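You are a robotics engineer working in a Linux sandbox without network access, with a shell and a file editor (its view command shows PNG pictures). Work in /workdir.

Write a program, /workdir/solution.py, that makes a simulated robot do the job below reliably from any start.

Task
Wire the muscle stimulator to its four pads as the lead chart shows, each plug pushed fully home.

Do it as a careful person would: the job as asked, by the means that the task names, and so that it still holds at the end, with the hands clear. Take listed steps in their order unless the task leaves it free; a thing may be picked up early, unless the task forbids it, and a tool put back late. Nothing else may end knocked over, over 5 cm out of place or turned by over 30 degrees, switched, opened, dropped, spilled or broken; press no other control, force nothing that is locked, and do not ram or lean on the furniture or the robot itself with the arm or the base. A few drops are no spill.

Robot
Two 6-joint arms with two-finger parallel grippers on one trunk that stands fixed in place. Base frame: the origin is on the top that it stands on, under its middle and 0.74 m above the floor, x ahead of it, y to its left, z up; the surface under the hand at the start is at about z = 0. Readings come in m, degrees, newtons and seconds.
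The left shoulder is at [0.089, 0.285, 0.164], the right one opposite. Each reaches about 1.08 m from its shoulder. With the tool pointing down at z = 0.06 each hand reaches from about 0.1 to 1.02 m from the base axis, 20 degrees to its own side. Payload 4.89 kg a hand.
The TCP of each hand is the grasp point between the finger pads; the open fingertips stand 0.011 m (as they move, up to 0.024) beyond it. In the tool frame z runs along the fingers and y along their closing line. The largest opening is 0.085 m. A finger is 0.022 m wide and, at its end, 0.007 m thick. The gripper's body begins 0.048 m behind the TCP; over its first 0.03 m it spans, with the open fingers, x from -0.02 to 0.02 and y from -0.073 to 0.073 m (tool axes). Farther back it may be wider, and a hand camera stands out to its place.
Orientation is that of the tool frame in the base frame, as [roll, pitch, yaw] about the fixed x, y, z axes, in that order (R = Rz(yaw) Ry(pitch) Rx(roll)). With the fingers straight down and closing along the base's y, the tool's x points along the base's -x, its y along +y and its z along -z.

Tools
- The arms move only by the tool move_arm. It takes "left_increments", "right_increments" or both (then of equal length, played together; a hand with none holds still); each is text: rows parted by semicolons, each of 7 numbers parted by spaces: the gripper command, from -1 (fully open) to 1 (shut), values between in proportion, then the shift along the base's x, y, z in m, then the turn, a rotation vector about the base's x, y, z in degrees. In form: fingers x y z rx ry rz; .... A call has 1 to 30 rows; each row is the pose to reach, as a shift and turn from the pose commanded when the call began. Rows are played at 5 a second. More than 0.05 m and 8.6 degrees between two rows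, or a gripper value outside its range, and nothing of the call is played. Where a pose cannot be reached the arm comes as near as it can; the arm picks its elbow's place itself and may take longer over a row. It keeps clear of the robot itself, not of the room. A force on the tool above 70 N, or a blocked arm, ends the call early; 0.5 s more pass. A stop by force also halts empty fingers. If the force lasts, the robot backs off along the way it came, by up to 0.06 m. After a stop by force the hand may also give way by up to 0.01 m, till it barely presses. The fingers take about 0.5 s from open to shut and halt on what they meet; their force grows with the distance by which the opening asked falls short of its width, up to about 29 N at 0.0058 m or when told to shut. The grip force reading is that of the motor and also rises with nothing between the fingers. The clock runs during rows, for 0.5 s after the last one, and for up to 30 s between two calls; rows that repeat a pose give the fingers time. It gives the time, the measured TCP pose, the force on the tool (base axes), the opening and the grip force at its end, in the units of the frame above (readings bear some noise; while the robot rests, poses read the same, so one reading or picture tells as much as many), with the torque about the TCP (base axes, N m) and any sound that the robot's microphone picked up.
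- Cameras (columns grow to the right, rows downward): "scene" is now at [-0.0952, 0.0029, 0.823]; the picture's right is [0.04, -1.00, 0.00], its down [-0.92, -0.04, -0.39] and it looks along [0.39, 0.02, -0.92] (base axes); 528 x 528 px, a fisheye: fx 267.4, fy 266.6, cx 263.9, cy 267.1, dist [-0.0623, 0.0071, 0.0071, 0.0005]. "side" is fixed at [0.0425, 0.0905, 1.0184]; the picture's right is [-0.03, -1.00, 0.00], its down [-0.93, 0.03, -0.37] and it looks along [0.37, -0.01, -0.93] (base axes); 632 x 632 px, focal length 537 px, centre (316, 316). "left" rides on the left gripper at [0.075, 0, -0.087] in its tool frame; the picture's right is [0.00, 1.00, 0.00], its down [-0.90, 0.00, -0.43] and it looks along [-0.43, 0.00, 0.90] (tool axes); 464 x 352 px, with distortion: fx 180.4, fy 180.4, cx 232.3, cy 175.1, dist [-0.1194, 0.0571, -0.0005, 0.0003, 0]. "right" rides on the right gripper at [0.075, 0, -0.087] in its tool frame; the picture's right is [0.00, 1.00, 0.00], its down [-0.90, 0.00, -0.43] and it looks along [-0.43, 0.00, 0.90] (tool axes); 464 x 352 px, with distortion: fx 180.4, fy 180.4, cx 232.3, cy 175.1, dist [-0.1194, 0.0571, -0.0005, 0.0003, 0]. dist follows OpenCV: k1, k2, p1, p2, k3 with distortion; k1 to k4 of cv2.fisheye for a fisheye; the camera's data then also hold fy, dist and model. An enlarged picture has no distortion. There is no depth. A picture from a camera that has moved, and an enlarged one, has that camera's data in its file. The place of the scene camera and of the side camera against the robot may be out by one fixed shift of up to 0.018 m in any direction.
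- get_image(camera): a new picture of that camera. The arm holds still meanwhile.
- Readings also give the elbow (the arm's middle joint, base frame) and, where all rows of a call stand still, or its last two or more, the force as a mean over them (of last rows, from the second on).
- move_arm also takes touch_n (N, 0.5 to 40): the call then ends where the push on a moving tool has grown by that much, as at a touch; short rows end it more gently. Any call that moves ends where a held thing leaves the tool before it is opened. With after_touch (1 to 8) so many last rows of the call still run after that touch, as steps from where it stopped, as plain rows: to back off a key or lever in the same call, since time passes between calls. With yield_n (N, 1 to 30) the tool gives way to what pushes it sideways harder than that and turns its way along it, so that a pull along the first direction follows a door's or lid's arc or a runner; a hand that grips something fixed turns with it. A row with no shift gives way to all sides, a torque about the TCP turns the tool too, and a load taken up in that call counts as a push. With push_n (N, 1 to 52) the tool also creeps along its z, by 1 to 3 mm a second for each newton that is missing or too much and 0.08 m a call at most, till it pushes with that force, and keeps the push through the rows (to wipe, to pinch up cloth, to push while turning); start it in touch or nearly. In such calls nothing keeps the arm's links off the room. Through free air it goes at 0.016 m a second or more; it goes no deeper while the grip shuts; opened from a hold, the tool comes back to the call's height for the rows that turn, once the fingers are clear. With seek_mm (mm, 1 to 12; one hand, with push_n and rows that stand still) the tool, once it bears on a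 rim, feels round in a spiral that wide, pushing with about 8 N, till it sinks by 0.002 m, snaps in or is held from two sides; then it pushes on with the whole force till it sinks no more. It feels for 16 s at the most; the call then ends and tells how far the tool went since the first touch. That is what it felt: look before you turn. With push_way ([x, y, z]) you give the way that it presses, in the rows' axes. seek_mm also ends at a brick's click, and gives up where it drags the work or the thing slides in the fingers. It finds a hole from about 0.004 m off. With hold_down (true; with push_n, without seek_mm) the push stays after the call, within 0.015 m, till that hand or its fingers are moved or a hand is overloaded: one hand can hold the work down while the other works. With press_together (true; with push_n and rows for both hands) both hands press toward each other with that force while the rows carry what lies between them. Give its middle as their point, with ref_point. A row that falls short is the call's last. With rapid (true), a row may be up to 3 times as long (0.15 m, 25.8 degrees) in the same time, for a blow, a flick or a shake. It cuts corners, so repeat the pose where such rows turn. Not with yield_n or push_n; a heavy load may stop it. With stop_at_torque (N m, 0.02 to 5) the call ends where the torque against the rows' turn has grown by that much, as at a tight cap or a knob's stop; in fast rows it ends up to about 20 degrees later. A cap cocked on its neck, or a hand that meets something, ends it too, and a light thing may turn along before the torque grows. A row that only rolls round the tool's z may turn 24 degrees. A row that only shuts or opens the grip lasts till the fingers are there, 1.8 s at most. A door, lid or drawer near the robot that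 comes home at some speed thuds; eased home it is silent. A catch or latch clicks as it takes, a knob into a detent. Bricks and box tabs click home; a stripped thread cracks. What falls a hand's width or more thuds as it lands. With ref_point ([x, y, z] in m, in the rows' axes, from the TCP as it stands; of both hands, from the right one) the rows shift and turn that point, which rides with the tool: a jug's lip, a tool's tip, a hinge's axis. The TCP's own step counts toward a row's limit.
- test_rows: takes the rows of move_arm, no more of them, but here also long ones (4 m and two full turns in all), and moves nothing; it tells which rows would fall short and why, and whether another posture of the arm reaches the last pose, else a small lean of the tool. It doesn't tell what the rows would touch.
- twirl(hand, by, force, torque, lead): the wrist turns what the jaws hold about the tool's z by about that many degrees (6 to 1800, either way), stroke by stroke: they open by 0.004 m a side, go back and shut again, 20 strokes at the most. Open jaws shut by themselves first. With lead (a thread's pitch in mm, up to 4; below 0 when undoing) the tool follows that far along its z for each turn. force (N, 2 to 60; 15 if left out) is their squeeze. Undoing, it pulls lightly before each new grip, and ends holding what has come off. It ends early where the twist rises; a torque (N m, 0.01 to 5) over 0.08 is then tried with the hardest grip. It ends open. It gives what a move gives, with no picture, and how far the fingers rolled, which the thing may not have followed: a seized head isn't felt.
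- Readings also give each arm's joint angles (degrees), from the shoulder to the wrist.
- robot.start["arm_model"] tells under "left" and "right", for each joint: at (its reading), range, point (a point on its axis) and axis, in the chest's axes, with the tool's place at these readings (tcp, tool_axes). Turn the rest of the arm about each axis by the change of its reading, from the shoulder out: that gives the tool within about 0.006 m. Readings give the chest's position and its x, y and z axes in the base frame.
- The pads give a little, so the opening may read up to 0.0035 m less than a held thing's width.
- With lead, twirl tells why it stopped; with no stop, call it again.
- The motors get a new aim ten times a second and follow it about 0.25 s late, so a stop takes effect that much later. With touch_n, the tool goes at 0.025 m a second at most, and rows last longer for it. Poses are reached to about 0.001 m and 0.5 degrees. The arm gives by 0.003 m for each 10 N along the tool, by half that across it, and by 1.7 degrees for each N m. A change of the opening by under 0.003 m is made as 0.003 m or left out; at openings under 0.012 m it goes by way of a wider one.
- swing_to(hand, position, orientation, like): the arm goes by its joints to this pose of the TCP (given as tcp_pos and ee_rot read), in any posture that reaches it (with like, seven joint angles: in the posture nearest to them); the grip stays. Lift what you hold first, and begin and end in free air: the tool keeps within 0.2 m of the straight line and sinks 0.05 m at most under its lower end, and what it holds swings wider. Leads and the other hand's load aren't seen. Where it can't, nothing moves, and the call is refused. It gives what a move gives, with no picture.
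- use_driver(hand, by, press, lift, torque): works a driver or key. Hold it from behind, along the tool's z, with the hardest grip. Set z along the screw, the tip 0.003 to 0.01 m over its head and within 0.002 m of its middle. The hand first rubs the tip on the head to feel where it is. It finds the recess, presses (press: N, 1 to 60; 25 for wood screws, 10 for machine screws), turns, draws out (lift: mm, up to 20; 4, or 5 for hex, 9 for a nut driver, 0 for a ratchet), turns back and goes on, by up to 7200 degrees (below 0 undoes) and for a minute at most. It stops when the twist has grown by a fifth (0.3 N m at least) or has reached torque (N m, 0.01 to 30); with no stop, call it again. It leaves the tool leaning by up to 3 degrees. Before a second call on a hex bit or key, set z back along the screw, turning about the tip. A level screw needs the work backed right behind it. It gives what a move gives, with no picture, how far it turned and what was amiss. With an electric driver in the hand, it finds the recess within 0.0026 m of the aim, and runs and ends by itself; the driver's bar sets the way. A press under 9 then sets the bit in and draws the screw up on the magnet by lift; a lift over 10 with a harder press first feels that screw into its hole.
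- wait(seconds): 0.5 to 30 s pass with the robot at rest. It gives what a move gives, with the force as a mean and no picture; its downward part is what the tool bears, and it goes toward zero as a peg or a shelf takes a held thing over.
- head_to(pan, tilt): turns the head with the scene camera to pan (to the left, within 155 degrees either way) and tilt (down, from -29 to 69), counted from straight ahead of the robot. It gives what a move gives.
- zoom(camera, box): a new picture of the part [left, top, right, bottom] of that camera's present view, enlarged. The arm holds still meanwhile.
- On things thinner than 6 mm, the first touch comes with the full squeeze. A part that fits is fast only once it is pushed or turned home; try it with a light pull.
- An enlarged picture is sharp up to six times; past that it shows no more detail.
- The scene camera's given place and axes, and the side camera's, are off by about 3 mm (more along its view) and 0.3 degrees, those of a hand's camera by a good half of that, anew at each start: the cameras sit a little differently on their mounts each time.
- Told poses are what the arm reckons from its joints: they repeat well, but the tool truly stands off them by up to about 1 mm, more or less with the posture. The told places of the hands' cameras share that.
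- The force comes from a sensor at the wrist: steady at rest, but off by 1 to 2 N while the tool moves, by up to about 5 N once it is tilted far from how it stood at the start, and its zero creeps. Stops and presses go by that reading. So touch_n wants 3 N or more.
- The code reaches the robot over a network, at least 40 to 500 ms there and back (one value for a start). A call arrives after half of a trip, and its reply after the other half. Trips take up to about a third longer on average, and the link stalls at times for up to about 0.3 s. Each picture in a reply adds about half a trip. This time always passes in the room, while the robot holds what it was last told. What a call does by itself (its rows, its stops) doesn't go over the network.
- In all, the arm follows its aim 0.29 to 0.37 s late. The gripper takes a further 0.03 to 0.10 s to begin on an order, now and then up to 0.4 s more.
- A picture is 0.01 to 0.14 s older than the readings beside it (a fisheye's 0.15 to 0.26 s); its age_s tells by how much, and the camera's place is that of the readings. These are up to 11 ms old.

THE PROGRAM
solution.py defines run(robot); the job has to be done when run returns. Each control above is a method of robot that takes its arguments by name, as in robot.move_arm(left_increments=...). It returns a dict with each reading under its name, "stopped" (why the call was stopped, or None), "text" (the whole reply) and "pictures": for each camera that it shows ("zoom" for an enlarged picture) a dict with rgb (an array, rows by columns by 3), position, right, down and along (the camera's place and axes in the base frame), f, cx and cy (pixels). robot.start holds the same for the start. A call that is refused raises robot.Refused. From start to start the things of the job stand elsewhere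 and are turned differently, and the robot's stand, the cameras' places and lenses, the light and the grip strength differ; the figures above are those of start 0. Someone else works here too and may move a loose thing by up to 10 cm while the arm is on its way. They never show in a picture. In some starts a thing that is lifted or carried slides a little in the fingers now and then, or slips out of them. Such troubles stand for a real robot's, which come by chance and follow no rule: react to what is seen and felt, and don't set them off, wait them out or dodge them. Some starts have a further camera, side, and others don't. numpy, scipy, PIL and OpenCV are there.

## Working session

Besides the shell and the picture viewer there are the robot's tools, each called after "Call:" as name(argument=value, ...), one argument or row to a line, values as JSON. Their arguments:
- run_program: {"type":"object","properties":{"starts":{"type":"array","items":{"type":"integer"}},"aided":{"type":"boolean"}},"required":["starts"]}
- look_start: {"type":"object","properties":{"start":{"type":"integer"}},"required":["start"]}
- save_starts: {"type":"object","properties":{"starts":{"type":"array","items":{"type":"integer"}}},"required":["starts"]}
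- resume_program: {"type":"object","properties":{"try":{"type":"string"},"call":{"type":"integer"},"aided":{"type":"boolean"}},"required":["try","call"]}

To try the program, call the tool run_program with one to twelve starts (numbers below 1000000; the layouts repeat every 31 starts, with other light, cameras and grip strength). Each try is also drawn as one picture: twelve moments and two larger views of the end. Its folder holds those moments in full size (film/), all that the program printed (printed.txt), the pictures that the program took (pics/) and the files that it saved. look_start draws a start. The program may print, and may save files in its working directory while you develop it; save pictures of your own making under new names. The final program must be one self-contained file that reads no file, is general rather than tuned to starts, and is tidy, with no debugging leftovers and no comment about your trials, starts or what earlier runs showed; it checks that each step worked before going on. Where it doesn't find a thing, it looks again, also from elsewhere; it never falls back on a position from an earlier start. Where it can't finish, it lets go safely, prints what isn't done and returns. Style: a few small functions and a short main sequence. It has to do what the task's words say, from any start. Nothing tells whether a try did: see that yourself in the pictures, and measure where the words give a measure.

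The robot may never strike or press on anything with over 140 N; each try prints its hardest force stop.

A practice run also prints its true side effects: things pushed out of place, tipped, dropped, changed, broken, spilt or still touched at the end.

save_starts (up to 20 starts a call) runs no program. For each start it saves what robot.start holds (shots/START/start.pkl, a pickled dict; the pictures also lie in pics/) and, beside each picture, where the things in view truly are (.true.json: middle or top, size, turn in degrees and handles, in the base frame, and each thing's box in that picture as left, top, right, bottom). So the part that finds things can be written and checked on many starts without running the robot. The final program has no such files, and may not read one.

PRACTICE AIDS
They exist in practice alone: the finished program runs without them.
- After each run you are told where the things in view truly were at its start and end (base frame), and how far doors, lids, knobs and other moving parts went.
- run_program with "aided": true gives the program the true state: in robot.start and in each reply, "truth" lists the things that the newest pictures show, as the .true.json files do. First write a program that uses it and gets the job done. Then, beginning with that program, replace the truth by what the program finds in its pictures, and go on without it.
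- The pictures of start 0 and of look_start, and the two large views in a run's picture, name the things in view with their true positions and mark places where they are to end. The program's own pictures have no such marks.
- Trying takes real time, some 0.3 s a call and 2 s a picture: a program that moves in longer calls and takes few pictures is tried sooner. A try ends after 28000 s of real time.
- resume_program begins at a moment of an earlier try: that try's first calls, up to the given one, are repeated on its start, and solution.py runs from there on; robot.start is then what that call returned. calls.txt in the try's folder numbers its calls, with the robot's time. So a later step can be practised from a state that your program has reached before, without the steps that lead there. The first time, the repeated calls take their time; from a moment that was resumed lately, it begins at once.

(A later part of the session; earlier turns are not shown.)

```bash
cd /workdir && sed -n 1050,1480p solution.py
```

```text
        if top is None or lift < 0.02 or arm.play(straight(arm.told, top, 0.005), 30, touch_n=3.5) or not arm.stopped:
            return
        arm.play(straight(arm.told, between(arm.told, (p, R), min(0.04 / max(arm.told[0][2] - p[2], 0.001), 1)), 0.01))


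def hooking_finger(pic, pose, opening):
    """The side (1, -1) of the finger that a cord hangs on, as thick in the picture as it would be there; 0 if there is none."""
    step = 0.0004
    y, z = np.moveaxis(grid((-0.055, -0.04), (0.055, 0.04), step), -1, 0)
    view = top_view([pic], pose[0] + np.dstack([0 * y + PAD_HALF, y, z]) @ pose[1].T)
    for colour in HUES:
        mask = np.uint8(tint(view, colour) > 0.4)
        thick, bulky = (cv2.morphologyEx(mask, cv2.MORPH_OPEN, disc(width, step)) for width in (0.0026, 0.008))
        cord = thick > cv2.dilate(bulky, disc(0.006, step))
        cord &= long_parts(cord, 2 * step, 0.028, step) & (z < -0.005) & (abs(y) < opening / 2 + 0.002)
        if cord.any():
            return np.sign(y[cord][z[cord].argmin()])
    return 0


def unhook(arm, scene):
    """A coiled cord may spring up between the opening fingers and stay on one: raise that finger till it slides off."""
    p, R = arm.told
    upright = tool_axes(np.cross(UP, R[:, 1]), -UP, 0)
    for roll in (58, 66, 74):
        if not (side := hooking_finger(arm.look(arm.pose[0], 1.6), arm.pose, arm.width)):
            break
        options = [(ahead / 10 + abs(yaw) / 9000, (p + ahead * X, turn(UP, yaw) @ upright @ turn(X, -side * roll)))
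                   for ahead, yaw in product((0, 0.05, 0.1), range(-90, 91, 30))]
        if (pose := best_of(options, lambda pose: room(scene, arm.hand, *straight(arm.told, pose, 0.02)), 0.025)) is None:
            break
        arm.opening = 0.085
        arm.play(straight(arm.told, pose, 0.02) + [pose] * 4)
    arm.opening = GAPE


def retire(arm, scene):
    """Take an empty hand to where it parks."""
    if any(lead.seated for lead in scene.leads):
        rise(arm, scene)
    if arm.opening and arm.pose[0][2] < 0.3:
        unhook(arm, scene)
    travel(arm, scene, forward(arm.hand, PARK)[0], least=-9)


# ---------------------------------------------------------------- taking a plug

GAPE, MOST_WINDING = 0.026, 240
LEANS = {'pad': (48, 42, 55, 36), 'output': (7, 16, -5, -12, -20)}


def tool_axes(way, across, lean):
    """Tool axes with the fingers leaning from 'across' toward 'way', and the camera on that side."""
    way, side, across = plug_axes(way, across).T
    z = np.sin(np.radians(lean)) * way + np.cos(np.radians(lean)) * across
    return np.c_[np.cross(side, z), side, z]


def grasp_pose(spot, lean, behind, height):
    """TCP pose with the pads' lowest corner this far behind and above a spot."""
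    R = tool_axes(heading(spot[3]), -UP, lean)
    corner = spot[:3] + height * UP - behind * heading(spot[3])
    return corner - R @ [-PAD_HALF * np.sign(lean), 0, FINGERTIP], R


def plug_grasp(plug, lean):
    """TCP pose that takes a lying plug by the rear part of its body."""
    height, slope = PLUG_RADIUS - 0.0004, np.radians(abs(lean))
    span = min(height / np.tan(slope), 2 * PAD_HALF * np.cos(slope)) - height * np.tan(slope)
    return grasp_pose(plug, lean, 0.006 + max(-lean / 2000, 0) + np.sign(lean) * span / 2, 0.0004)


def planned_hold(lean):
    """The middle and the axis, in the tool frame, of a plug taken with this lean."""
    p, R = plug_grasp(np.zeros(4), lean)
    return (PLUG_RADIUS * UP - p) @ R, X @ R


def in_base(pose, hold):
    return pose[0] + pose[1] @ hold[0], pose[1] @ hold[1]


def backed(pose, distance):
    return shifted(pose, -distance * pose[1][:, 2])


def grasp_room(scene, hand, colour, spot, grasp, opening, own):
    """The least gap round the hand as it comes down on a lead's spot, leaving out that lead within this half width."""
    gaps = [room(scene, hand, shifted(grasp, spot[2] * UP), backed(grasp, 0.045), backed(grasp, 0.09))]
    for other, marks in scene.marks.items():
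        x, y, z = ((at_height(marks, spot[2] + 0.003) - grasp[0]) @ grasp[1]).T
        apart = np.max([abs(x) - PAD_HALF, abs(y) - opening / 2 - 0.007, z - FINGERTIP], 0)
        gaps.append(0.004 + 3 * apart[(abs(y) > own) | (other != colour)].min(initial=1))
    return min(gaps)


def plug_room(scene, lead, plug, hand, lean, own=0.011):
    """The room for taking a plug, also if it should prove to lie a little askew."""
    askew = [plug_grasp(plug + [0, 0, plug[2], twist], lean) for twist in (-12, 12)]
    return min(grasp_room(scene, hand, lead.colour, plug, plug_grasp(plug, lean), GAPE, own), 0.012 + room(scene, hand, *askew))


def usable_grips(scene, lead, end):
    """(cost, hand, lean of the fingers, spin at the hole) for each way in which this end can be put in, the best first."""
    for least in (-0.001, -0.007, -0.014):
        grips = [(0.001 * rank + choice[1] + 0.005 * lead.grips_tried.count((end, hand, lean)), hand, lean,
                  spin(hand, entry_pose(planned_hold(lean), *scene.hole(lead, end), choice[0], 0)))
                 for hand, (rank, lean) in product(MIRROR, enumerate(LEANS[end]))
                 if (choice := choose_across(scene, lead, end, hand, planned_hold(lean), least))]
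        if any(lead.grips_tried.count((end, *grip[1:3])) < 2 for grip in grips):
            break
    if not grips:
        raise Trouble(f'its {end} is out of reach')
    return sorted(grips)


def winding(plug, hand, lean, final):
    """How far the hand turns from taking a plug to this final spin; too far, and the cord winds round it."""
    return abs(spin(hand, plug_grasp(plug, lean)) - final)


def setbacks_at(lead, spot):
    return sum(near(spot, [other], 0.025) for other in lead.setbacks)


def lies_well(scene, lead):
    """Whether a loose lead lies near its pad, under nothing and with nothing tall in between."""
    marks, plugs, hole = scene.marks[lead.colour], np.array(scene.plugs[lead.colour]), scene.hole(lead, 'pad')[0]
    if len(plugs) < 2 or not (near(plugs, [hole], 0.47) & scene.by_the_board(plugs)).all():
        return False
    tall = np.vstack([scene.clutter, footprint(scene.poses['output'], CASE)[:, :2]])
    return lead.moved or not (pinned_by(scene, lead) or near(np.linspace(marks[::10], hole[:2], 20), tall, 0.012).any())


def choose_plug(scene, lead, grips):
    """(plug, end, hand, lean) for the lead's next plug, such that a loose second one can be taken after it; or None."""
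    plugs, (end, *later) = scene.plugs[lead.colour], grips
    if later and not lies_well(scene, lead):
        return None

    def gap(option):
        plug, _, hand, lean = option
        second = [max(plug_room(scene, lead, other, *grip[1:3], 1) for grip in grips['output'])
                  for other in plugs if other is not plug]
        return min([plug_room(scene, lead, plug, hand, lean)] + [max(gap, 0.003) if lead.moved else gap for gap in second])
    options = []
    for plug, (cost, hand, lean, final) in product(plugs, grips[end]):
        wound, setbacks = winding(plug, hand, lean, final), setbacks_at(lead, plug)
        if setbacks < 2 and wound < MOST_WINDING + 60 * (lead.tries >= 3):
            cost += distance_to(plug, [scene.hole(lead, end)[0]]) / 1000 + 0.004 * setbacks + max(wound - 140, 0) / 15000
            options.append((cost, (plug, end, hand, lean)))
    return best_of(options, gap)


def sight(arm, colour, spot, z, finder):
    """Of the poses that the finder picks out in the hand camera's view, the one most like this spot."""
    step = 0.001
    xy = grid(spot[:2] - 0.06, spot[:2] + 0.06, step)
    view = top_view([arm.look(spot[:3] + z * UP, 2.2)], at_height(xy, spot[2] + z))
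    found = [other + [0, 0, spot[2], 0]
             for other in finder(lead_mask(view, colour, step), xy, step, spot[3] + np.arange(-45, 46, 3))
             if near(other, [spot], 0.03)]
    if not found:
        raise Trouble(f'the {colour} lead is not where it was')
    return min(found, key=lambda other: np.linalg.norm(other[:2] - spot[:2]) + abs(other[3] - spot[3]) / 2000)


def come_down(arm, scene, grasp, leeway):
    """Lower the open fingers to a grasp; whatever lies beneath them may stop them short by this leeway."""
    if clearance(scene, arm.hand, grasp) < -0.012:
        raise Trouble('there is no room for the hand')
    arm.go(shifted(backed(grasp, 0.012), 0.01 * UP), 0.03)
    arm.play(straight(arm.told, grasp, 0.004), touch_n=6)
    if np.linalg.norm(arm.pose[0] - grasp[0]) > leeway:
        raise Trouble('something lies in the way of the fingers')


def pick_plug(arm, scene, lead, plug, lean):
    """Pick a plug off the table; gives its middle and axis in the tool frame."""
    arm.opening = GAPE
    travel(arm, scene, backed(plug_grasp(plug, lean), 0.09))
    plug = sight(arm, lead.colour, plug, PLUG_RADIUS, find_plugs)
    come_down(arm, scene, plug_grasp(plug, lean), 0.0028)
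    middle = plug[:3] + PLUG_RADIUS * UP
    pic = arm.look(middle, 4.5)
    middle, axis = fit_plug(pic, lead.colour, middle, heading(plug[3]), (0.003, 0.003, 0.003, 5, 3))
    if cord_beside(pic, middle - 0.002 * UP, axis, HUES, (-0.02, 0.009), (0.008, 0.0125)):
        lead.setbacks.append(plug[:2])
        raise Trouble('a cord lies across its plug')
    if abs(ahead := (middle - plug[:3]) @ heading(plug[3])) > 0.0012:
        arm.play([shifted(arm.told, ahead * heading(plug[3]))])
    sag = turn(Y, 0.5 + lean / 20)  # The weight of the cord turns the plug a little in the fingers.
    hold = (middle - arm.pose[0]) @ arm.pose[1] * [1, 0, 1], sag @ unit(axis @ arm.pose[1] * [1, 0, 1])
    arm.take(scene.anchor(lead))
    arm.go(shifted(arm.told, 0.08 * UP), 0.02)
    return check_hold(arm, lead.colour, hold)


def check_hold(arm, colour, hold):
    """How the plug sits in the fingers now."""
    if not 0.009 < arm.width < 0.0135:
        raise Trouble(f'the {colour} plug is not in the fingers')
    pic = arm.look(in_base(arm.pose, hold)[0] + 0.003 * arm.pose[1] @ hold[1], 4.5)
    middle, axis = in_base(arm.pose, hold)
    off = (fit_plug(pic, colour, middle, axis, (0.004, 0.003, 0.0002, 0.1, 0.1))[0] - middle) @ arm.pose[1]
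    aside = hold[0][1] + off[1]
    aside += finger_middle(pic, shifted(arm.pose, aside * arm.pose[1][:, 1]), arm.width, 0.0008)
    return hold[0] * [1, 0, 1] + aside * Y + off @ hold[1] * hold[1], hold[1]


def leaving(pose):
    """Two poses that take the open fingers off a lead: backward, then upward."""
    return backed(pose, 0.05), shifted(backed(pose, 0.05), 0.07 * UP)


def let_go(arm, opening=GAPE):
    arm.release(opening)
    clear, above = leaving(arm.told)
    arm.play(straight(arm.told, clear, 0.02) + straight(clear, above, 0.03))


# ---------------------------------------------------------------- plugging in

MISSES = (0, 0), (0, 1.6), (0, -1.6), (1.5, 0), (-1.5, 0), (0, 3.2), (0, -3.2)


def entry_pose(hold, hole, way, across, depth):
    """TCP pose that puts the held pin's tip this deep into a hole, with the fingers leaning to 'across'."""
    R = plug_axes(way, across) @ plug_axes(hold[1], UP).T
    return hole + (depth - PIN - BODY / 2) * way - R @ hold[0], R


def viewpoints(hold, end, hole, way, across):
    """Poses on the way to a hole: to take in the whole thing, to aim, to come down from, and just before the hole."""
    pose = entry_pose(hold, hole, way, across, 0)
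    if end == 'pad':
        return [(hole + 0.16 * UP - 0.05 * across, tool_axes(way, across, 62)),
                *(shifted(pose, z * UP) for z in (0.04, 0.025, 0.005))]
    return [shifted(pose, by) for by in (0.05 * way + 0.06 * UP - 0.08 * across, 0.025 * way + 0.068 * UP,
                                         0.046 * UP - 0.006 * way, -0.006 * way)]


def stretch(hand, pose):
    """The share of its length that the arm needs for a pose."""
    q = inverse(hand, pose)
    return 9 if q is None else np.cos(np.radians(q[2] / 2))


def can_bear(scene, hand, pose):
    """Whether the arm has room at a pose over the stimulator, also once it has come down and given way under its push."""
    if clearance(scene, hand, pose, alone=True) < 0.004:
        return False
    sunk = forward(hand, inverse(hand, pose))[1] - [0, 0, 0.045, 0]
    return min(scene.gap_to(sunk), (sunk[:, 2] - sunk[:, 3]).min()) > 0.005


def brace_options(scene, hand):
    """Costs and poses for pressing on the stimulator with this hand, and the balls that then cover its arm."""
    if hand not in scene.braces:
        found = []
        for v, side, lean, yaw in product((-0.083, 0, 0.083), range(-120, 121, 20), (15, 35, 55, 68), (-90, 0, 90, 180)):
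            R = turn(heading(side + 90), lean) @ tool_axes(heading(yaw), -UP, 0)
            pose = placed(scene.poses['output'], [0.025, v, CASE_TOP + 0.02]) - FINGERTIP * R[:, 2], R
            if stretch(hand, pose) < 0.97 and can_bear(scene, hand, pose):
                found.append((lean / 10000, pose, arm_balls(hand, inverse(hand, pose))))
        scene.braces[hand] = found
    return scene.braces[hand]


def arm_gaps(options, hand, poses):
    """For each of the other arm's options, the room that it leaves this one at these poses, also as it bears down."""
    if not options or any(inverse(hand, pose) is None for pose in poses):
        return np.array([-1])
    theirs = np.array([balls for *_, balls in options])
    return np.min([arms_apart(arm_balls(hand, inverse(hand, pose)) + [0, 0, sunk, 0], theirs)
                   for pose in poses for sunk in (0, 0.025)], 0)


def fouls_case(scene, pose):
    """Whether the inner knuckles, which are wider than the fingers, would meet the stimulator's top edge."""
    case = scene.poses['output']
    u, v, height = ((hand_balls(pose, KNUCKLE_EDGES)[:, :3] - case[:3]) @ turn(UP, case[3])).T
    return (inside(u, v, CASE) & (height < CASE_TOP)).any()


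def choose_across(scene, lead, end, hand, hold, least=-0.015):
    """The way that the fingers lean to at the hole, and its cost; None if they have no room there."""
    (hole, way), taken_at = scene.hole(lead, end), scene.arms[hand].taken_at
    if end == 'pad':
        options = [(abs(a - 90) / 30000, heading(a) * MIRROR[hand]) for a in range(-90, 270, 15)]
    else:
        options = [(a ** 2 / 400000, turn(way, a) @ -UP) for a in range(-55, 56, 5)]
    if end == 'pad' and taken_at is not None:
        options = [(cost + max(abs(spin(hand, entry_pose(hold, hole, way, across, 0)) - spin(hand, taken_at)) - 140, 0) / 15000,
                    across) for cost, across in options]

    def gap(option):
        poses = [*viewpoints(hold, end, hole, way, option[0]), entry_pose(hold, hole, way, option[0], PIN)]
        if end in lead.seated:
            poses[2:4] = backed(poses[-1], 0.04), shifted(poses[-1], -lead.gaps[end] * way)
        if fouls_case(scene, poses[-1]):
            return -1
        free = min(room(scene, hand, *poses, *leaving(poses[-1]) * (end == 'pad')),
                   *((0.985 - stretch(hand, pose)) / 3 for pose in poses))
        if end == 'pad' or free < least:
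            return free
        return min(free, arm_gaps(brace_options(scene, OTHER[hand]), hand, poses[-2:]).max() / 2)
    choice = best_of([(cost, (across, cost)) for cost, across in options], gap, 0.008, least)
    return choice and (choice[0], choice[1] + max(0.008 - gap(choice), 0))


def locate(scene, end, pic):
    """Find the board or the stimulator again in a picture; True if it is about where it was."""
    before = scene.poses[end]
    pose = find_flat([pic], end, before[:2] - 0.12, before[:2] + 0.12, before[3] + np.arange(-30, 31, 3), 0.3)
    if pose is None:
        raise Trouble(f'the {THINGS[end]} is not where it was')
    still = np.linalg.norm(pose[:2] - before[:2]) < 0.03 and abs(pose[3] - before[3]) < 10
    scene.poses[end] = fit_flat(pic, end, pose) if still else pose
    scene.map_obstacles()
    return still


def carry(arm, scene, lead, end, hold):
    """Bring the held plug over its hole and find the thing again there; gives the way the fingers lean to."""
    for _ in range(3):
        choice = choose_across(scene, lead, end, arm.hand, hold)
        if choice is None:
            raise Trouble('there is no room to put its plug in')
        goal, via = viewpoints(hold, end, *scene.hole(lead, end), choice[0])[0], []
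        if arm.anchor is not None and np.linalg.norm(goal[0] - arm.told[0]) > 0.2:
            tops = [(at_height(arm.anchor[:2], z), R) for z, (_, R) in product((0.38, 0.34, 0.3, 0.26, 0.22), (goal, arm.told))]
            low, high = sorted(spin(arm.hand, pose) for pose in (arm.told, goal))
            via = [top for top in tops if low - 40 < spin(arm.hand, top) < high + 40 and clearance(scene, arm.hand, top) > 0][:1]
        travel(arm, scene, goal, via, 0.035)
        if locate(scene, end, arm.look(placed(scene.poses[end], 0.04 * UP), 1.25)):
            better = choose_across(scene, lead, end, arm.hand, hold) if end == 'output' else None
            return (better if better and better[0] @ choice[0] > 0.9 else choice)[0]
    raise Trouble(f'the {THINGS[end]} does not keep still')


def depth_of(arm, hold, hole, way):
    middle, axis = in_base(arm.pose, hold)
    return (middle + (BODY / 2 + PIN) * axis - hole) @ way


def take_aim(arm, scene, lead, end, hold, across):
    """Measure the thing from close by; gives its hole and the way in."""
    hole, way = scene.hole(lead, end)
    arm.go(viewpoints(hold, end, hole, way, across)[1], 0.03)
    middle = hole if end == 'pad' else placed(scene.poses[end], [0.01, 0, CASE_TOP])
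    scene.poses[end] = fit_flat(arm.look(middle, 2 if end == 'pad' else 1.5), end, scene.poses[end])
    return scene.hole(lead, end)


def brace(scene, lead, hand, way):
    """Set the other hand over the stimulator, clear of this one; gives the force that it has to press with.

    The farther it stands beside the line of the push, the harder it has to press.
    """
    arm, at = scene.arms[OTHER[hand]], scene.arms[hand].pose
    options, braces = [], brace_options(scene, arm.hand)
    for (cost, pose, _), gap in zip(braces, arm_gaps(braces, hand, [at, shifted(at, 0.01 * way)])):
        aside = abs(np.cross(backed(pose, -FINGERTIP)[0] - at[0], way)[2])
        tried = sum(angle_of(pose[1] @ R.T) < 35 for R in lead.braces_tried)
        options.append((cost + aside ** 2 + 0.01 * tried, (pose, gap, aside)))
    for _ in range(4):
        choice = best_of(options, lambda option: min(option[1], 0.015 + clearance(scene, arm.hand, backed(option[0], 0.06))),
                         0.025, -0.045)
        if choice is None:
            break
        arm.opening = 0
        try:
            travel(arm, scene, backed(choice[0], 0.06))
        except Trouble:
            options = [pair for pair in options if angle_of(pair[1][0][1] @ choice[0][1].T) > 35]
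            continue
        arm.bracing = True
        lead.braces_tried.append(choice[0][1])
        arm.play(straight(arm.told, choice[0], 0.02))
        return min(32 + 130 * choice[2], 50)
    raise Trouble('there is no room to hold the stimulator')


def bear_down(arm, force, against=None):
    """Press on the stimulator's top and keep pressing; the arm is springy, so it leans against a push that is to come."""
    press = {'push_n': force, 'push_way': [0, 0, -1], 'hold_down': True}
    arm.play([arm.told] * 8, **press)
    for attempt in range(6):
        lacking = np.zeros(3) if against is None else 12 * against - arm.force * [1, 1, 0]
        if arm.force[2] < force / 2:
            arm.play([arm.told] * 8, **press)
        elif np.linalg.norm(lacking) > 3 and attempt < 4:
            arm.play([shifted(arm.told, -0.0003 * lacking * share) for share in (0.5, 1, 1, 1)], **press)
        else:
            return
    raise Trouble(f'the {arm.hand} hand does not bear on the stimulator')


def ease_off(arm):
    """Take the hand off the stimulator; the arm has given way by as much as it pressed."""
    arm.play(straight(arm.told, shifted(arm.told, (0.0006 * max(arm.force[2], 0) + 0.004) * UP), 0.01))
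    arm.play(straight(arm.told, backed(arm.told, 0.06), 0.03))
    arm.bracing = False


def cord_in_gap(arm, hold, hole):
    """Whether a cord lies between a held plug and the pad below it, as thick in the picture as it would be there."""
    pic, step = arm.look(hole + 0.008 * UP, 4), 0.0002
    middle, axis = in_base(arm.pose, hold)
    gap = (hole - middle) @ axis - BODY / 2
    v, w = np.moveaxis(grid((-0.014, -0.008), (0.014, gap + 0.008), step), -1, 0)
    view = top_view([pic], hole + v[..., None] * arm.pose[1][:, 1] + w[..., None] * UP)
    for colour in HUES:
        mask = cv2.morphologyEx(np.uint8(tint(view, colour) > 0.4), cv2.MORPH_CLOSE, disc(0.0012, step))
        thick, bulky = (cv2.morphologyEx(mask, cv2.MORPH_OPEN, disc(width, step)) for width in (0.0024, 0.0046))
        cord = (thick > cv2.dilate(bulky, disc(0.002, step))) & inside(v, w, (-0.0065, 0.0065, 0, gap - 0.001))
        if cord.sum() * step ** 2 > 7e-6:
            return True
    return False


def shed_cords(arm, scene, hold, hole, across):
    """Bring the pin down to a pad with no cord under the plug: where one gets there, sweep in from a side instead."""
    low = entry_pose(hold, hole, -UP, across, -0.0015)
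    sides = [0.032 * turn(UP, a) @ across for a in (90, 0, -90, 180)]
    for side in [side for side in sides if room(scene, arm.hand, shifted(low, side)) > -0.003][:3]:
        if not cord_in_gap(arm, hold, hole):
            return
        beyond = -0.7 * side * (room(scene, arm.hand, shifted(low, -0.7 * side)) > -0.003)
        corners = [arm.told] + [shifted(low, by) for by in (0.05 * UP, 0.05 * UP + side, side, beyond, 0.003 * UP)]
```

```bash
cd /workdir && sed -n 1480,1860p solution.py
```

```text
        corners = [arm.told] + [shifted(low, by) for by in (0.05 * UP, 0.05 * UP + side, side, beyond, 0.003 * UP)]
        arm.follow(through(corners, 0.0125))


def duck_under(scene, hand, above, before, way, wide):
    """Corners of a way down to an output, a little back, that passes under cords hanging from the top.

    The wide way is farther back and toward the board.
    """
    side = np.sign(scene.poses['pad'][1] - scene.poses['output'][1]) * np.cross(UP, way)
    for back, aside in product(np.linspace(0.048 if wide else 0.018, 0, 7), (0.014 * wide, 0)):
        high, low = (shifted(pose, aside * side - back * way) for pose in (above, before))
        if room(scene, hand, high, low, between(low, before, 0.5)) > min(room(scene, hand, before), 0.005):
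            return [shifted(high, 0.025 * UP), low, before]
    return [above, before]


def find_hole(arm, hold, hole, way, across, force):
    """Try the pin lightly at and round the aim; True once it enters."""
    for miss in MISSES:
        aim = hole + plug_axes(way, across)[:, 1:] @ miss / 1000
        before, within = (entry_pose(hold, aim, way, across, depth) for depth in (-0.005, 0.007))
        arm.follow([before])
        arm.play(straight(arm.told, within, 0.001), touch_n=force)
        if depth_of(arm, hold, hole, way) > 0.0027:
            return True
        arm.follow([before])
    return False


def push(arm, hold, hole, way, force):
    """Push the plug with up to this force; False if it slips in the fingers."""
    left = max(PIN - depth_of(arm, hold, hole, way), 0.002)
    arm.play(straight(arm.told, shifted(arm.told, (left + 0.009) * way), 0.0016), touch_n=force)
    firm = arm.width > 0.009 and 'left the tool' not in (arm.stopped or '')
    if abs(arm.force @ way) > 6:
        arm.play([shifted(arm.pose, -0.0005 * way)])
    return firm


def push_home(scene, lead, arm, end, hold, hole, way):
    """Push the entered plug till it snaps home; where it binds, a new grip lets it set itself straight."""
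    helper = scene.arms[OTHER[arm.hand]]
    weight = brace(scene, lead, arm.hand, way) if end == 'output' else 0
    for again, force in enumerate((17, 25, 32)):
        if again:
            arm.grip(0.017)
            arm.grip(0)
        if weight:
            bear_down(helper, weight, way)
        firm = push(arm, hold, hole, way, force)
        lead.gaps[end] = max(PIN - depth_of(arm, hold, hole, way), 0)
        if end == 'pad' and depth_of(arm, hold, hole, way) < 0.0065:
            raise Trouble(f'the {lead.colour} plug stands beside its hole')
        if 'snap' in arm.heard:
            lead.snapped.add(end)
            if lead.gaps.pop(end) < 0.001:
                break
        if not firm:
            break
    if weight:
        ease_off(helper)
        retire(helper, scene)


def approach(arm, scene, end, hold, hole, way, across, again):
    """Bring the held plug before its hole; gives the corners of the way that it came."""
    corners = viewpoints(hold, end, hole, way, across)[2:]
    if end == 'output':
        ducked = duck_under(scene, arm.hand, *corners, way, again)
        if arm.play(through([arm.told, *ducked], 0.02)):
            return ducked
    arm.follow(through([arm.told, *corners], 0.03))
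    if end == 'pad':
        shed_cords(arm, scene, hold, hole, across)
    return corners


def leave_output(arm, corners):
    """Let go of a plug in its output and go back the way that the hand came, so that no cord catches on it."""
    arm.release(GAPE)
    arm.play(through([arm.told, *(backed(pose, 0.016) for pose in [arm.told, *corners[::-1]])], 0.02))


def plug_in(scene, lead, plug, end, hand, lean):
    """Pick up a plug and put it into this end's hole. A plug that does not snap into an output is drawn out again."""
    arm = scene.arms[hand]
    lead.grips_tried.append((end, hand, lean))
    hold = pick_plug(arm, scene, lead, plug, lean)
    across = carry(arm, scene, lead, end, hold)
    lead.moved = True
    for again, force in enumerate((6, 9)):
        hole, way = take_aim(arm, scene, lead, end, hold, across)
        hold = check_hold(arm, lead.colour, hold)
        corners = approach(arm, scene, end, hold, hole, way, across, again)
        if find_hole(arm, hold, hole, way, across, force):
            lead.seated.add(end)
            lead.gaps[end] = PIN - depth_of(arm, hold, hole, way)
            arm.docked = end == 'output'
            push_home(scene, lead, arm, end, hold, hole, way)
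            if end in lead.snapped or end == 'pad' or not arm.still_holds():
                lead.tries = 0
                return let_go(arm) if end == 'pad' else leave_output(arm, corners)
            arm.go(corners[-1], 0.003)
            arm.docked = False
            lead.unplug(end)
        arm.follow(through([arm.told, *corners[::-1]], 0.025))
    raise Trouble(f'the {lead.colour} plug does not enter its hole')


def push_again(scene, lead, end):
    """Take hold of a plug that stands out of its hole, and push it home."""
    _, hand, lean, _ = usable_grips(scene, lead, end)[0]
    arm, hold = scene.arms[hand], planned_hold(lean)
    arm.opening = GAPE
    lead.grips_tried.append((end, hand, lean))
    lead.setbacks.append(scene.hole(lead, end)[0][:2])
    across = carry(arm, scene, lead, end, hold)
    hole, way = take_aim(arm, scene, lead, end, hold, across)
    grasp = entry_pose(hold, hole, way, across, PIN - lead.gaps[end])
    arm.go(backed(grasp, 0.04), 0.03)
    arm.go(grasp, 0.005, touch_n=8)
    arm.grip(0)
    if not 0.009 < arm.width < 0.0165:
        lead.unplug(end)
        raise Trouble(f'the {lead.colour} plug is not in the fingers')
    push_home(scene, lead, arm, end, hold, hole, way)
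    let_go(arm)


# ---------------------------------------------------------------- moving things out of the way

PINCH, GYRATION, FORECOURT = 0.02, 0.075, (-0.18, -0.05, -0.11, 0.11)
FEET = [(SHOULDER * mirror * [1, 1, 0], 0.075) for mirror in MIRROR.values()] + [(0.02 * X, 0.045)]


def pinch_pose(spot, flip, lean, height=0.0):
    return grasp_pose(spot + [0, 0, 0, flip], lean, 0, height)


def is_plug(scene, lead, spot):
    return any(spot is plug for plug in scene.plugs[lead.colour])


def tip_pose(case, hand, stance, height):
    """TCP pose with one tip of the shut fingers this high over the stimulator's end on this hand's side."""
    side, (twist, lean, roll) = -MIRROR[hand][1], stance
    inward = heading(case[3] - side * 90)
    R = turn(inward, roll) @ turn(np.cross(inward, UP), lean) @ tool_axes(heading(case[3] + twist), -UP, 0)
    tip = R @ [-PAD_HALF * np.sign(R[2, 0].round(2)), -0.007 * np.sign(R[2, 1]), FINGERTIP]
    return placed(case, [0, side * (CASE[3] - 0.008 - lean / 8000), CASE_TOP + height]) - tip, R


def tip_options(scene, hand):
    """Costs and stances for tipping the stimulator with this hand, and the balls that then cover its arm."""
    found = []
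    for stance in product((0, 180), (20, 35, 50), (0, -25, 25)):
        pose = tip_pose(scene.poses['output'], hand, stance, 0.02)
        if can_bear(scene, hand, pose) and clearance(scene, hand, shifted(pose, 0.08 * UP), alone=True) > 0.002:
            found.append(((stance[1] + abs(stance[2])) / 5000, stance, arm_balls(hand, inverse(hand, pose))))
    return found


def lifting(hand, grasp, height=0.35):
    """Poses that draw the fingers back from a pinch, then raise them upright and clear of the arm's own base."""
    clear, top, base = backed(grasp, 0.09), at_height(grasp[0][:2], height), SHOULDER * MIRROR[hand]
    top[0] = max(top[0], base[0] + np.sqrt(max(0.27 ** 2 - (top[1] - base[1]) ** 2, 0)))
    upright = tool_axes(np.cross(UP, grasp[1][:, 1]), -UP, 0)
    return straight(grasp, clear, 0.03) + straight(clear, (top, upright), 0.03)


def pinches(scene, lead, places, onward, tipper=None):
    """Unlike ways (hand, spot, stance, note) of taking a lead at one of the (cost, spot, note) places, the best first.

    The hand also needs room at the poses that onward gives for it. If a hand has to tip the stimulator meanwhile,
    the other one takes the lead and leaves it room.
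    """
    hands, tips = ([OTHER[tipper]], tip_options(scene, tipper)) if tipper else (MIRROR, [])
    stances = list(product((0, 180), (0, -20, 20), (0, -20, 20, -24, 24, -28, 28, -35, 35)))
    options = [(cost + (abs(lean) + abs(twist)) / 4000 + 0.004 * (spot[1] * MIRROR[hand][1] > 0.15)
                + 0.02 * setbacks_at(lead, spot), (hand, spot, (flip + twist, lean), note))
               for (cost, spot, note), hand, (flip, twist, lean) in product(places, hands, stances)
               if setbacks_at(lead, spot) < 2]

    def gap(option):
        hand, spot, stance, note = option
        grasp, widths = pinch_pose(spot, *stance), (GAPE, 0.011) if is_plug(scene, lead, spot) else (PINCH, 0.006)
        below = grasp_room(scene, hand, lead.colour, spot, grasp, *widths)
        if below <= least:
            return below
        poses = onward(hand, grasp, note)
        return min(below, room(scene, hand, *poses), 0.008 + arm_gaps(tips, hand, [grasp, *poses]).max() if tipper else 1)

    def alike(a, b):
        return a[0] == b[0] and near(a[1], [b[1]], 0.04) and heading(a[1][3] + a[2][0]) @ heading(b[1][3] + b[2][0]) > 0
    for least in (-0.002, -0.009)[:2 - len(lead.seated)]:
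        while choice := best_of(options, gap, least=least):
            yield choice
            options = [pair for pair in options if not alike(pair[1], choice)]


def pinch(arm, scene, lead, spot, stance):
    """Take a lead between the fingertips. A plug keeps them too far apart to catch another cord as well."""
    thick = is_plug(scene, lead, spot)
    arm.opening = GAPE if thick else PINCH
    travel(arm, scene, backed(pinch_pose(spot, *stance), 0.09))
    if thick:
        spot = sight(arm, lead.colour, spot, PLUG_RADIUS, partial(find_plugs, least=0.45))
    else:
        spot = sight(arm, lead.colour, spot, 0.0015, partial(find_cord, apart=0.003))
    come_down(arm, scene, pinch_pose(spot, *stance, -0.001), 0.0105)
    middle, others = spot[:3] + 0.003 * UP, [colour for colour in HUES if colour != lead.colour]
    if not thick and cord_beside(arm.look(middle, 4.5), middle, heading(spot[3] + stance[0]), others,
                                 (-0.016, 0.013), (0, PINCH / 2)):
        raise Trouble('another cord lies between the fingers')
    arm.take(scene.anchor(lead))
    if not 0.0012 < arm.width < 0.0135:
        raise Trouble('it is not in the fingers')
    arm.play([shifted(arm.told, 0.005 * UP)])


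def pinned_by(scene, lead):
    """The end ('pad', 'output') whose thing may stand on the cord of a lead that lies as it was found; or None."""
    if lead.moved or lead.seated:
        return None
    hidden = scene.cover('output')
    onward = [(spot[:3] + t * heading(spot[3]))[:2] for spot in scene.cords[lead.colour] if near(spot, hidden, 0.025)
              for t in np.linspace(-0.12, 0.12, 25)]
    marks, case = scene.marks[lead.colour], hidden if lead.snags else footprint(scene.poses['output'], CASE)
    if near(np.vstack([marks, *onward]), case, 0.008).any():
        return 'output'
    return 'pad' if near(marks, footprint(scene.poses['pad'], BOARD), 0.008).any() else None


def must_go(scene, lead):
    """Whether a loose lead lies under something, or where the hands need room before the outputs."""
    before = footprint(scene.poses['output'], FORECOURT)
    return bool(pinned_by(scene, lead)) or not lead.seated and near(scene.marks[lead.colour], before, 0.005).sum() > 50


def along_cord(start, spots, longest, limit):
    """The length of the shortest chain of links, each about in line with the cord, from a start to each spot."""
    poses = np.array([start, *spots])
    links = poses[:, None, :2] - poses[:, :2]
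    lengths, yaws = np.linalg.norm(links, axis=-1), np.radians(poses[:, 3])
    askew = abs(links[..., 0] * np.cos(yaws) + links[..., 1] * np.sin(yaws)) < 0.75 * lengths
    askew[0] &= np.isfinite(start[3])
    return dijkstra(lengths * ~(askew | askew.T) * (lengths < longest), indices=0, limit=limit)[1:]


def loose_end_places(scene, lead):
    """(cost, spot, hang) for lifting a half-wired lead; hang is the most cord that can lie beyond the spot."""
    spots, plugs, anchor = scene.cords[lead.colour], scene.plugs[lead.colour], scene.anchor(lead)
    runs = 0.85 * along_cord(np.r_[scene.shadow(anchor), 0, np.nan], spots, 0.1, CORD)
    hangs = CORD - np.where(np.isfinite(runs), runs, distance_to(np.reshape(spots, (-1, 4)), [anchor]))
    for plug in plugs:
        hangs = np.minimum(hangs, 0.02 + along_cord(np.r_[placed(plug, -0.02 * X), plug[3]], spots, 0.032, 0.14))
    return [(0, plug, 0) for plug in plugs] + [(0.01 + hang / 6, spot, hang) for spot, hang in zip(spots, hangs) if hang < 0.3]


def lift_places(scene, lead, pinned):
    """(cost, spot, hang) for lifting a loose lead: mid-cord, but close to a plug if it has to be drawn from under something."""
    marks, plugs = scene.marks[lead.colour], scene.plugs[lead.colour]
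    ends, places = [placed(plug, 0.005 * X)[:2] for plug in plugs] or [marks[marks[:, 0].argmin()]], []
    for spot in scene.cords[lead.colour] + plugs:
        hang = min(distance_to(spot, ends), CORD / 2)
        if not pinned:
            places.append(((CORD / 2 - hang) / 5, spot, hang))
        elif hang < 0.13:
            places.append(((abs(hang - 0.04) + abs(spot[1] - scene.poses[pinned][1])) / 5, spot, hang))
    return places


def free_places(scene, lead, length, farthest):
    """(cost, place) pairs: free places for the plugs of a lead whose cord is laid out along the place's heading."""
    hard = np.vstack([scene.clutter] + [ring(foot, radius, 24)[0][:, :2] for foot, radius in FEET]
                     + [footprint(scene.poses[end], box)[:, :2] for end, (box, _) in SHAPES.items()])
    soft = np.vstack([marks for colour, marks in scene.marks.items() if colour != lead.colour]
                     + [footprint(scene.poses['output'], FORECOURT)[:, :2]] * (not lead.seated))
    xy = grid((0.14, -0.34), (0.56, 0.9), 0.025).reshape(-1, 2)
    yaws = np.arange(-180, 180, 15) if lead.seated else np.arange(-120, 121, 15)
    hole, costs = scene.hole(lead, next(iter(lead.seated), 'pad'))[0][:2], []
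    far = np.linalg.norm(xy - hole, axis=1)
    parking = np.inf if not must_go(scene, lead) else 0.02 if scene.lies_away(lead) and not lead.moved else 0.15
    detour = np.where((far < farthest) & (scene.by_the_board(xy) | bool(lead.seated)), 0, parking)
    for yaw in yaws:
        if lead.seated:  # The cord should run on toward its seated end, and not double back over the plug.
            course = (1 - unit(hole - xy) @ heading(yaw)[:2]) / 30 + np.maximum(0.27 - far, 0) / 6
        else:
            course = np.maximum(far - 0.25, 0) / 10 + abs(yaw) / 30000
        line = xy[:, None] + np.linspace(-0.035, length + 0.02, 10)[:, None] * heading(yaw)[:2]
        gaps = [distance_to(line, points, 0.1) for points in (hard, soft)]
        plugs, cord = np.minimum(*gaps)[:, :3].min(1), gaps[0].min(1)
        surveyed = inside(line[..., 0], line[..., 1], (0.07, 0.64, -0.46, min(scene.wall, 1) - 0.05)).all(1)
        costs.append(np.where((plugs > 0.025) & (cord > 0.015) & surveyed, detour, np.inf)
                     + np.maximum(0.075 - plugs, 0) + np.maximum(0.06 - cord, 0) / 2
                     + np.maximum(0.04 - gaps[1], 0).mean(1) / 3 + course)
    return sorted([(row[k], np.r_[spot, 0, yaws[k]]) for spot, row in zip(xy, np.transpose(costs))
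                   for k in row.argsort()[:7:2] if row[k] < np.inf], key=lambda pair: pair[0])


def takeable(scene, place, grips):
    """The share of the plugs that one of these grips could take, of those that come to lie about at this place."""
    plugs = [place + [*aside * heading(place[3] + 90), 180 + twist]
             for aside, twist in ((-0.03, -33), (0.03, -16), (0, 0), (-0.03, 16), (0.03, 33))]
    return np.mean([any(winding(plug, hand, lean, final) < MOST_WINDING - 10
                        and all(clearance(scene, hand, backed(plug_grasp(plug, lean), back)) > 0.003 for back in (0, 0.09))
                        for _, hand, lean, final in grips) for plug in plugs])


def landings(scene, lead, grips, start, places):
    """(cost, place) pairs: of the free places, some good ones near the start where the lead's plugs could be taken."""
    found = []
    for cost, place in places:
        if len(found) > 40 and cost > sorted(pair[0] for pair in found)[20]:
            break
        shares = np.array([takeable(scene, place, choices) for choices in grips.values()])
        tried = sum(near(place, [other], 0.06) and heading(place[3]) @ heading(other[3]) > 0.85 for other in lead.landings)
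        if shares[0]:
            found.append((cost + 0.06 * (1 - shares).sum() + 0.03 * tried + distance_to(place, [start]) / 60, place))
    return found


def laying(drop):
    """The hand's way, from the place where a hanging plug is set down, that lays out the cord above it."""
    if drop < 0.35:
        return np.array([[0, 0, drop + 0.04], [drop + 0.02, 0, 0.034 if drop else 0.028]])
    return np.array([[0, 0.03, drop + 0.04], [0.22, 0.03, drop - 0.18], [0.22, -0.03, drop - 0.23], [CORD - drop, -0.03, 0.036]])


def leashed(poses, anchor, reach):
    """The poses, each drawn toward the anchor, if there is one, till it is within this reach."""
    if anchor is None:
        return poses
    return [(anchor + (p - anchor) * min(reach / np.linalg.norm(p - anchor), 1), R) for p, R in poses]


def skirting(hand, corners):
    """Poses from corner to corner that go round the arm's own shoulder, close to which it cannot follow them."""
    line = [corners[0]]
    for p, R in (pose for a, b in zip(corners, corners[1:]) for pose in straight(a, b, 0.025)):
        out = (p - SHOULDER * MIRROR[hand]) * [1, 1, 0]
        line += straight(line[-1], (p + max(0.19 - np.linalg.norm(out), 0) * unit(out), R), 0.03)
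    return line[1:]


def plan_carry(scene, lead, grips, hand, spot, stance, hang):
    """A place where a pinched lead's plugs can be taken, how high to lift it, and poses that lay it out there; or None."""
    grasp, anchor, reach = pinch_pose(spot, *stance), scene.anchor(lead), CORD - hang - 0.04
    drop = min(hang, 0.14) if lead.seated else CORD - hang
    tops = leashed([lifting(hand, grasp, z)[-1] for z in (min(drop + 0.21, 0.62), min(drop + 0.15, 0.54), 0.35)], anchor, reach)
    top, steps = next((pose for pose in tops if clearance(scene, hand, pose) > 0), tops[-1]), laying(drop)
    plug = min(scene.plugs[lead.colour], key=lambda plug: distance_to(spot, [plug]), default=None)
    if plug is None or hang > 0.15:
        sides = {90: 0, -90: 0}
    else:
        ahead = heading(plug[3]) if plug is spot else plug[:3] - spot[:3]
        facing = 180 * int(ahead @ heading(spot[3] + stance[0]) > 0)
        sides = {facing: 0} if hang < 0.02 else {facing: 0, facing - 45: 0.003, facing + 45: 0.003, 90: 0.01, -90: 0.01}

    def corners(place, side):
        R = tool_axes(heading(place[3] + side), -UP, 0)
        return leashed([(p, R) for p in placed(place, [[*steps[0, :2], min(top[0][2], 0.54)], *steps])], anchor, reach)

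    def poses(option):
        return skirting(hand, [top, *corners(*option)])
    farthest = np.sqrt(max(reach ** 2 - drop ** 2, 0.22 ** 2)) if lead.seated else 1
    places = (pair for pair in free_places(scene, lead, steps[:, 0].max(), min(farthest, 0.42))
              if any(room(scene, hand, *corners(pair[1], side)) > 0.002 for side in sides))
    choice = best_of([(cost + sides[side] + abs((place[3] + side - spot[3] - stance[0] + 180) % 360 - 180) / 30000, (place, side))
                      for cost, place in landings(scene, lead, grips, spot, places) for side in sides],
                     lambda option: room(scene, hand, *poses(option)[::-2]))
    return choice and (choice[0], top[0][2], poses(choice))


def plan_move(scene, lead, grips):
    """(hand, spot, stance, hang, place, height, poses) for carrying a lead to where its loose plugs can be taken; or None."""
    marks, pinned, anchor = scene.marks[lead.colour], pinned_by(scene, lead), scene.anchor(lead)
    if not len(marks):
        raise Trouble('it is not in view')
    places = loose_end_places(scene, lead) if lead.seated else lift_places(scene, lead, pinned)
```

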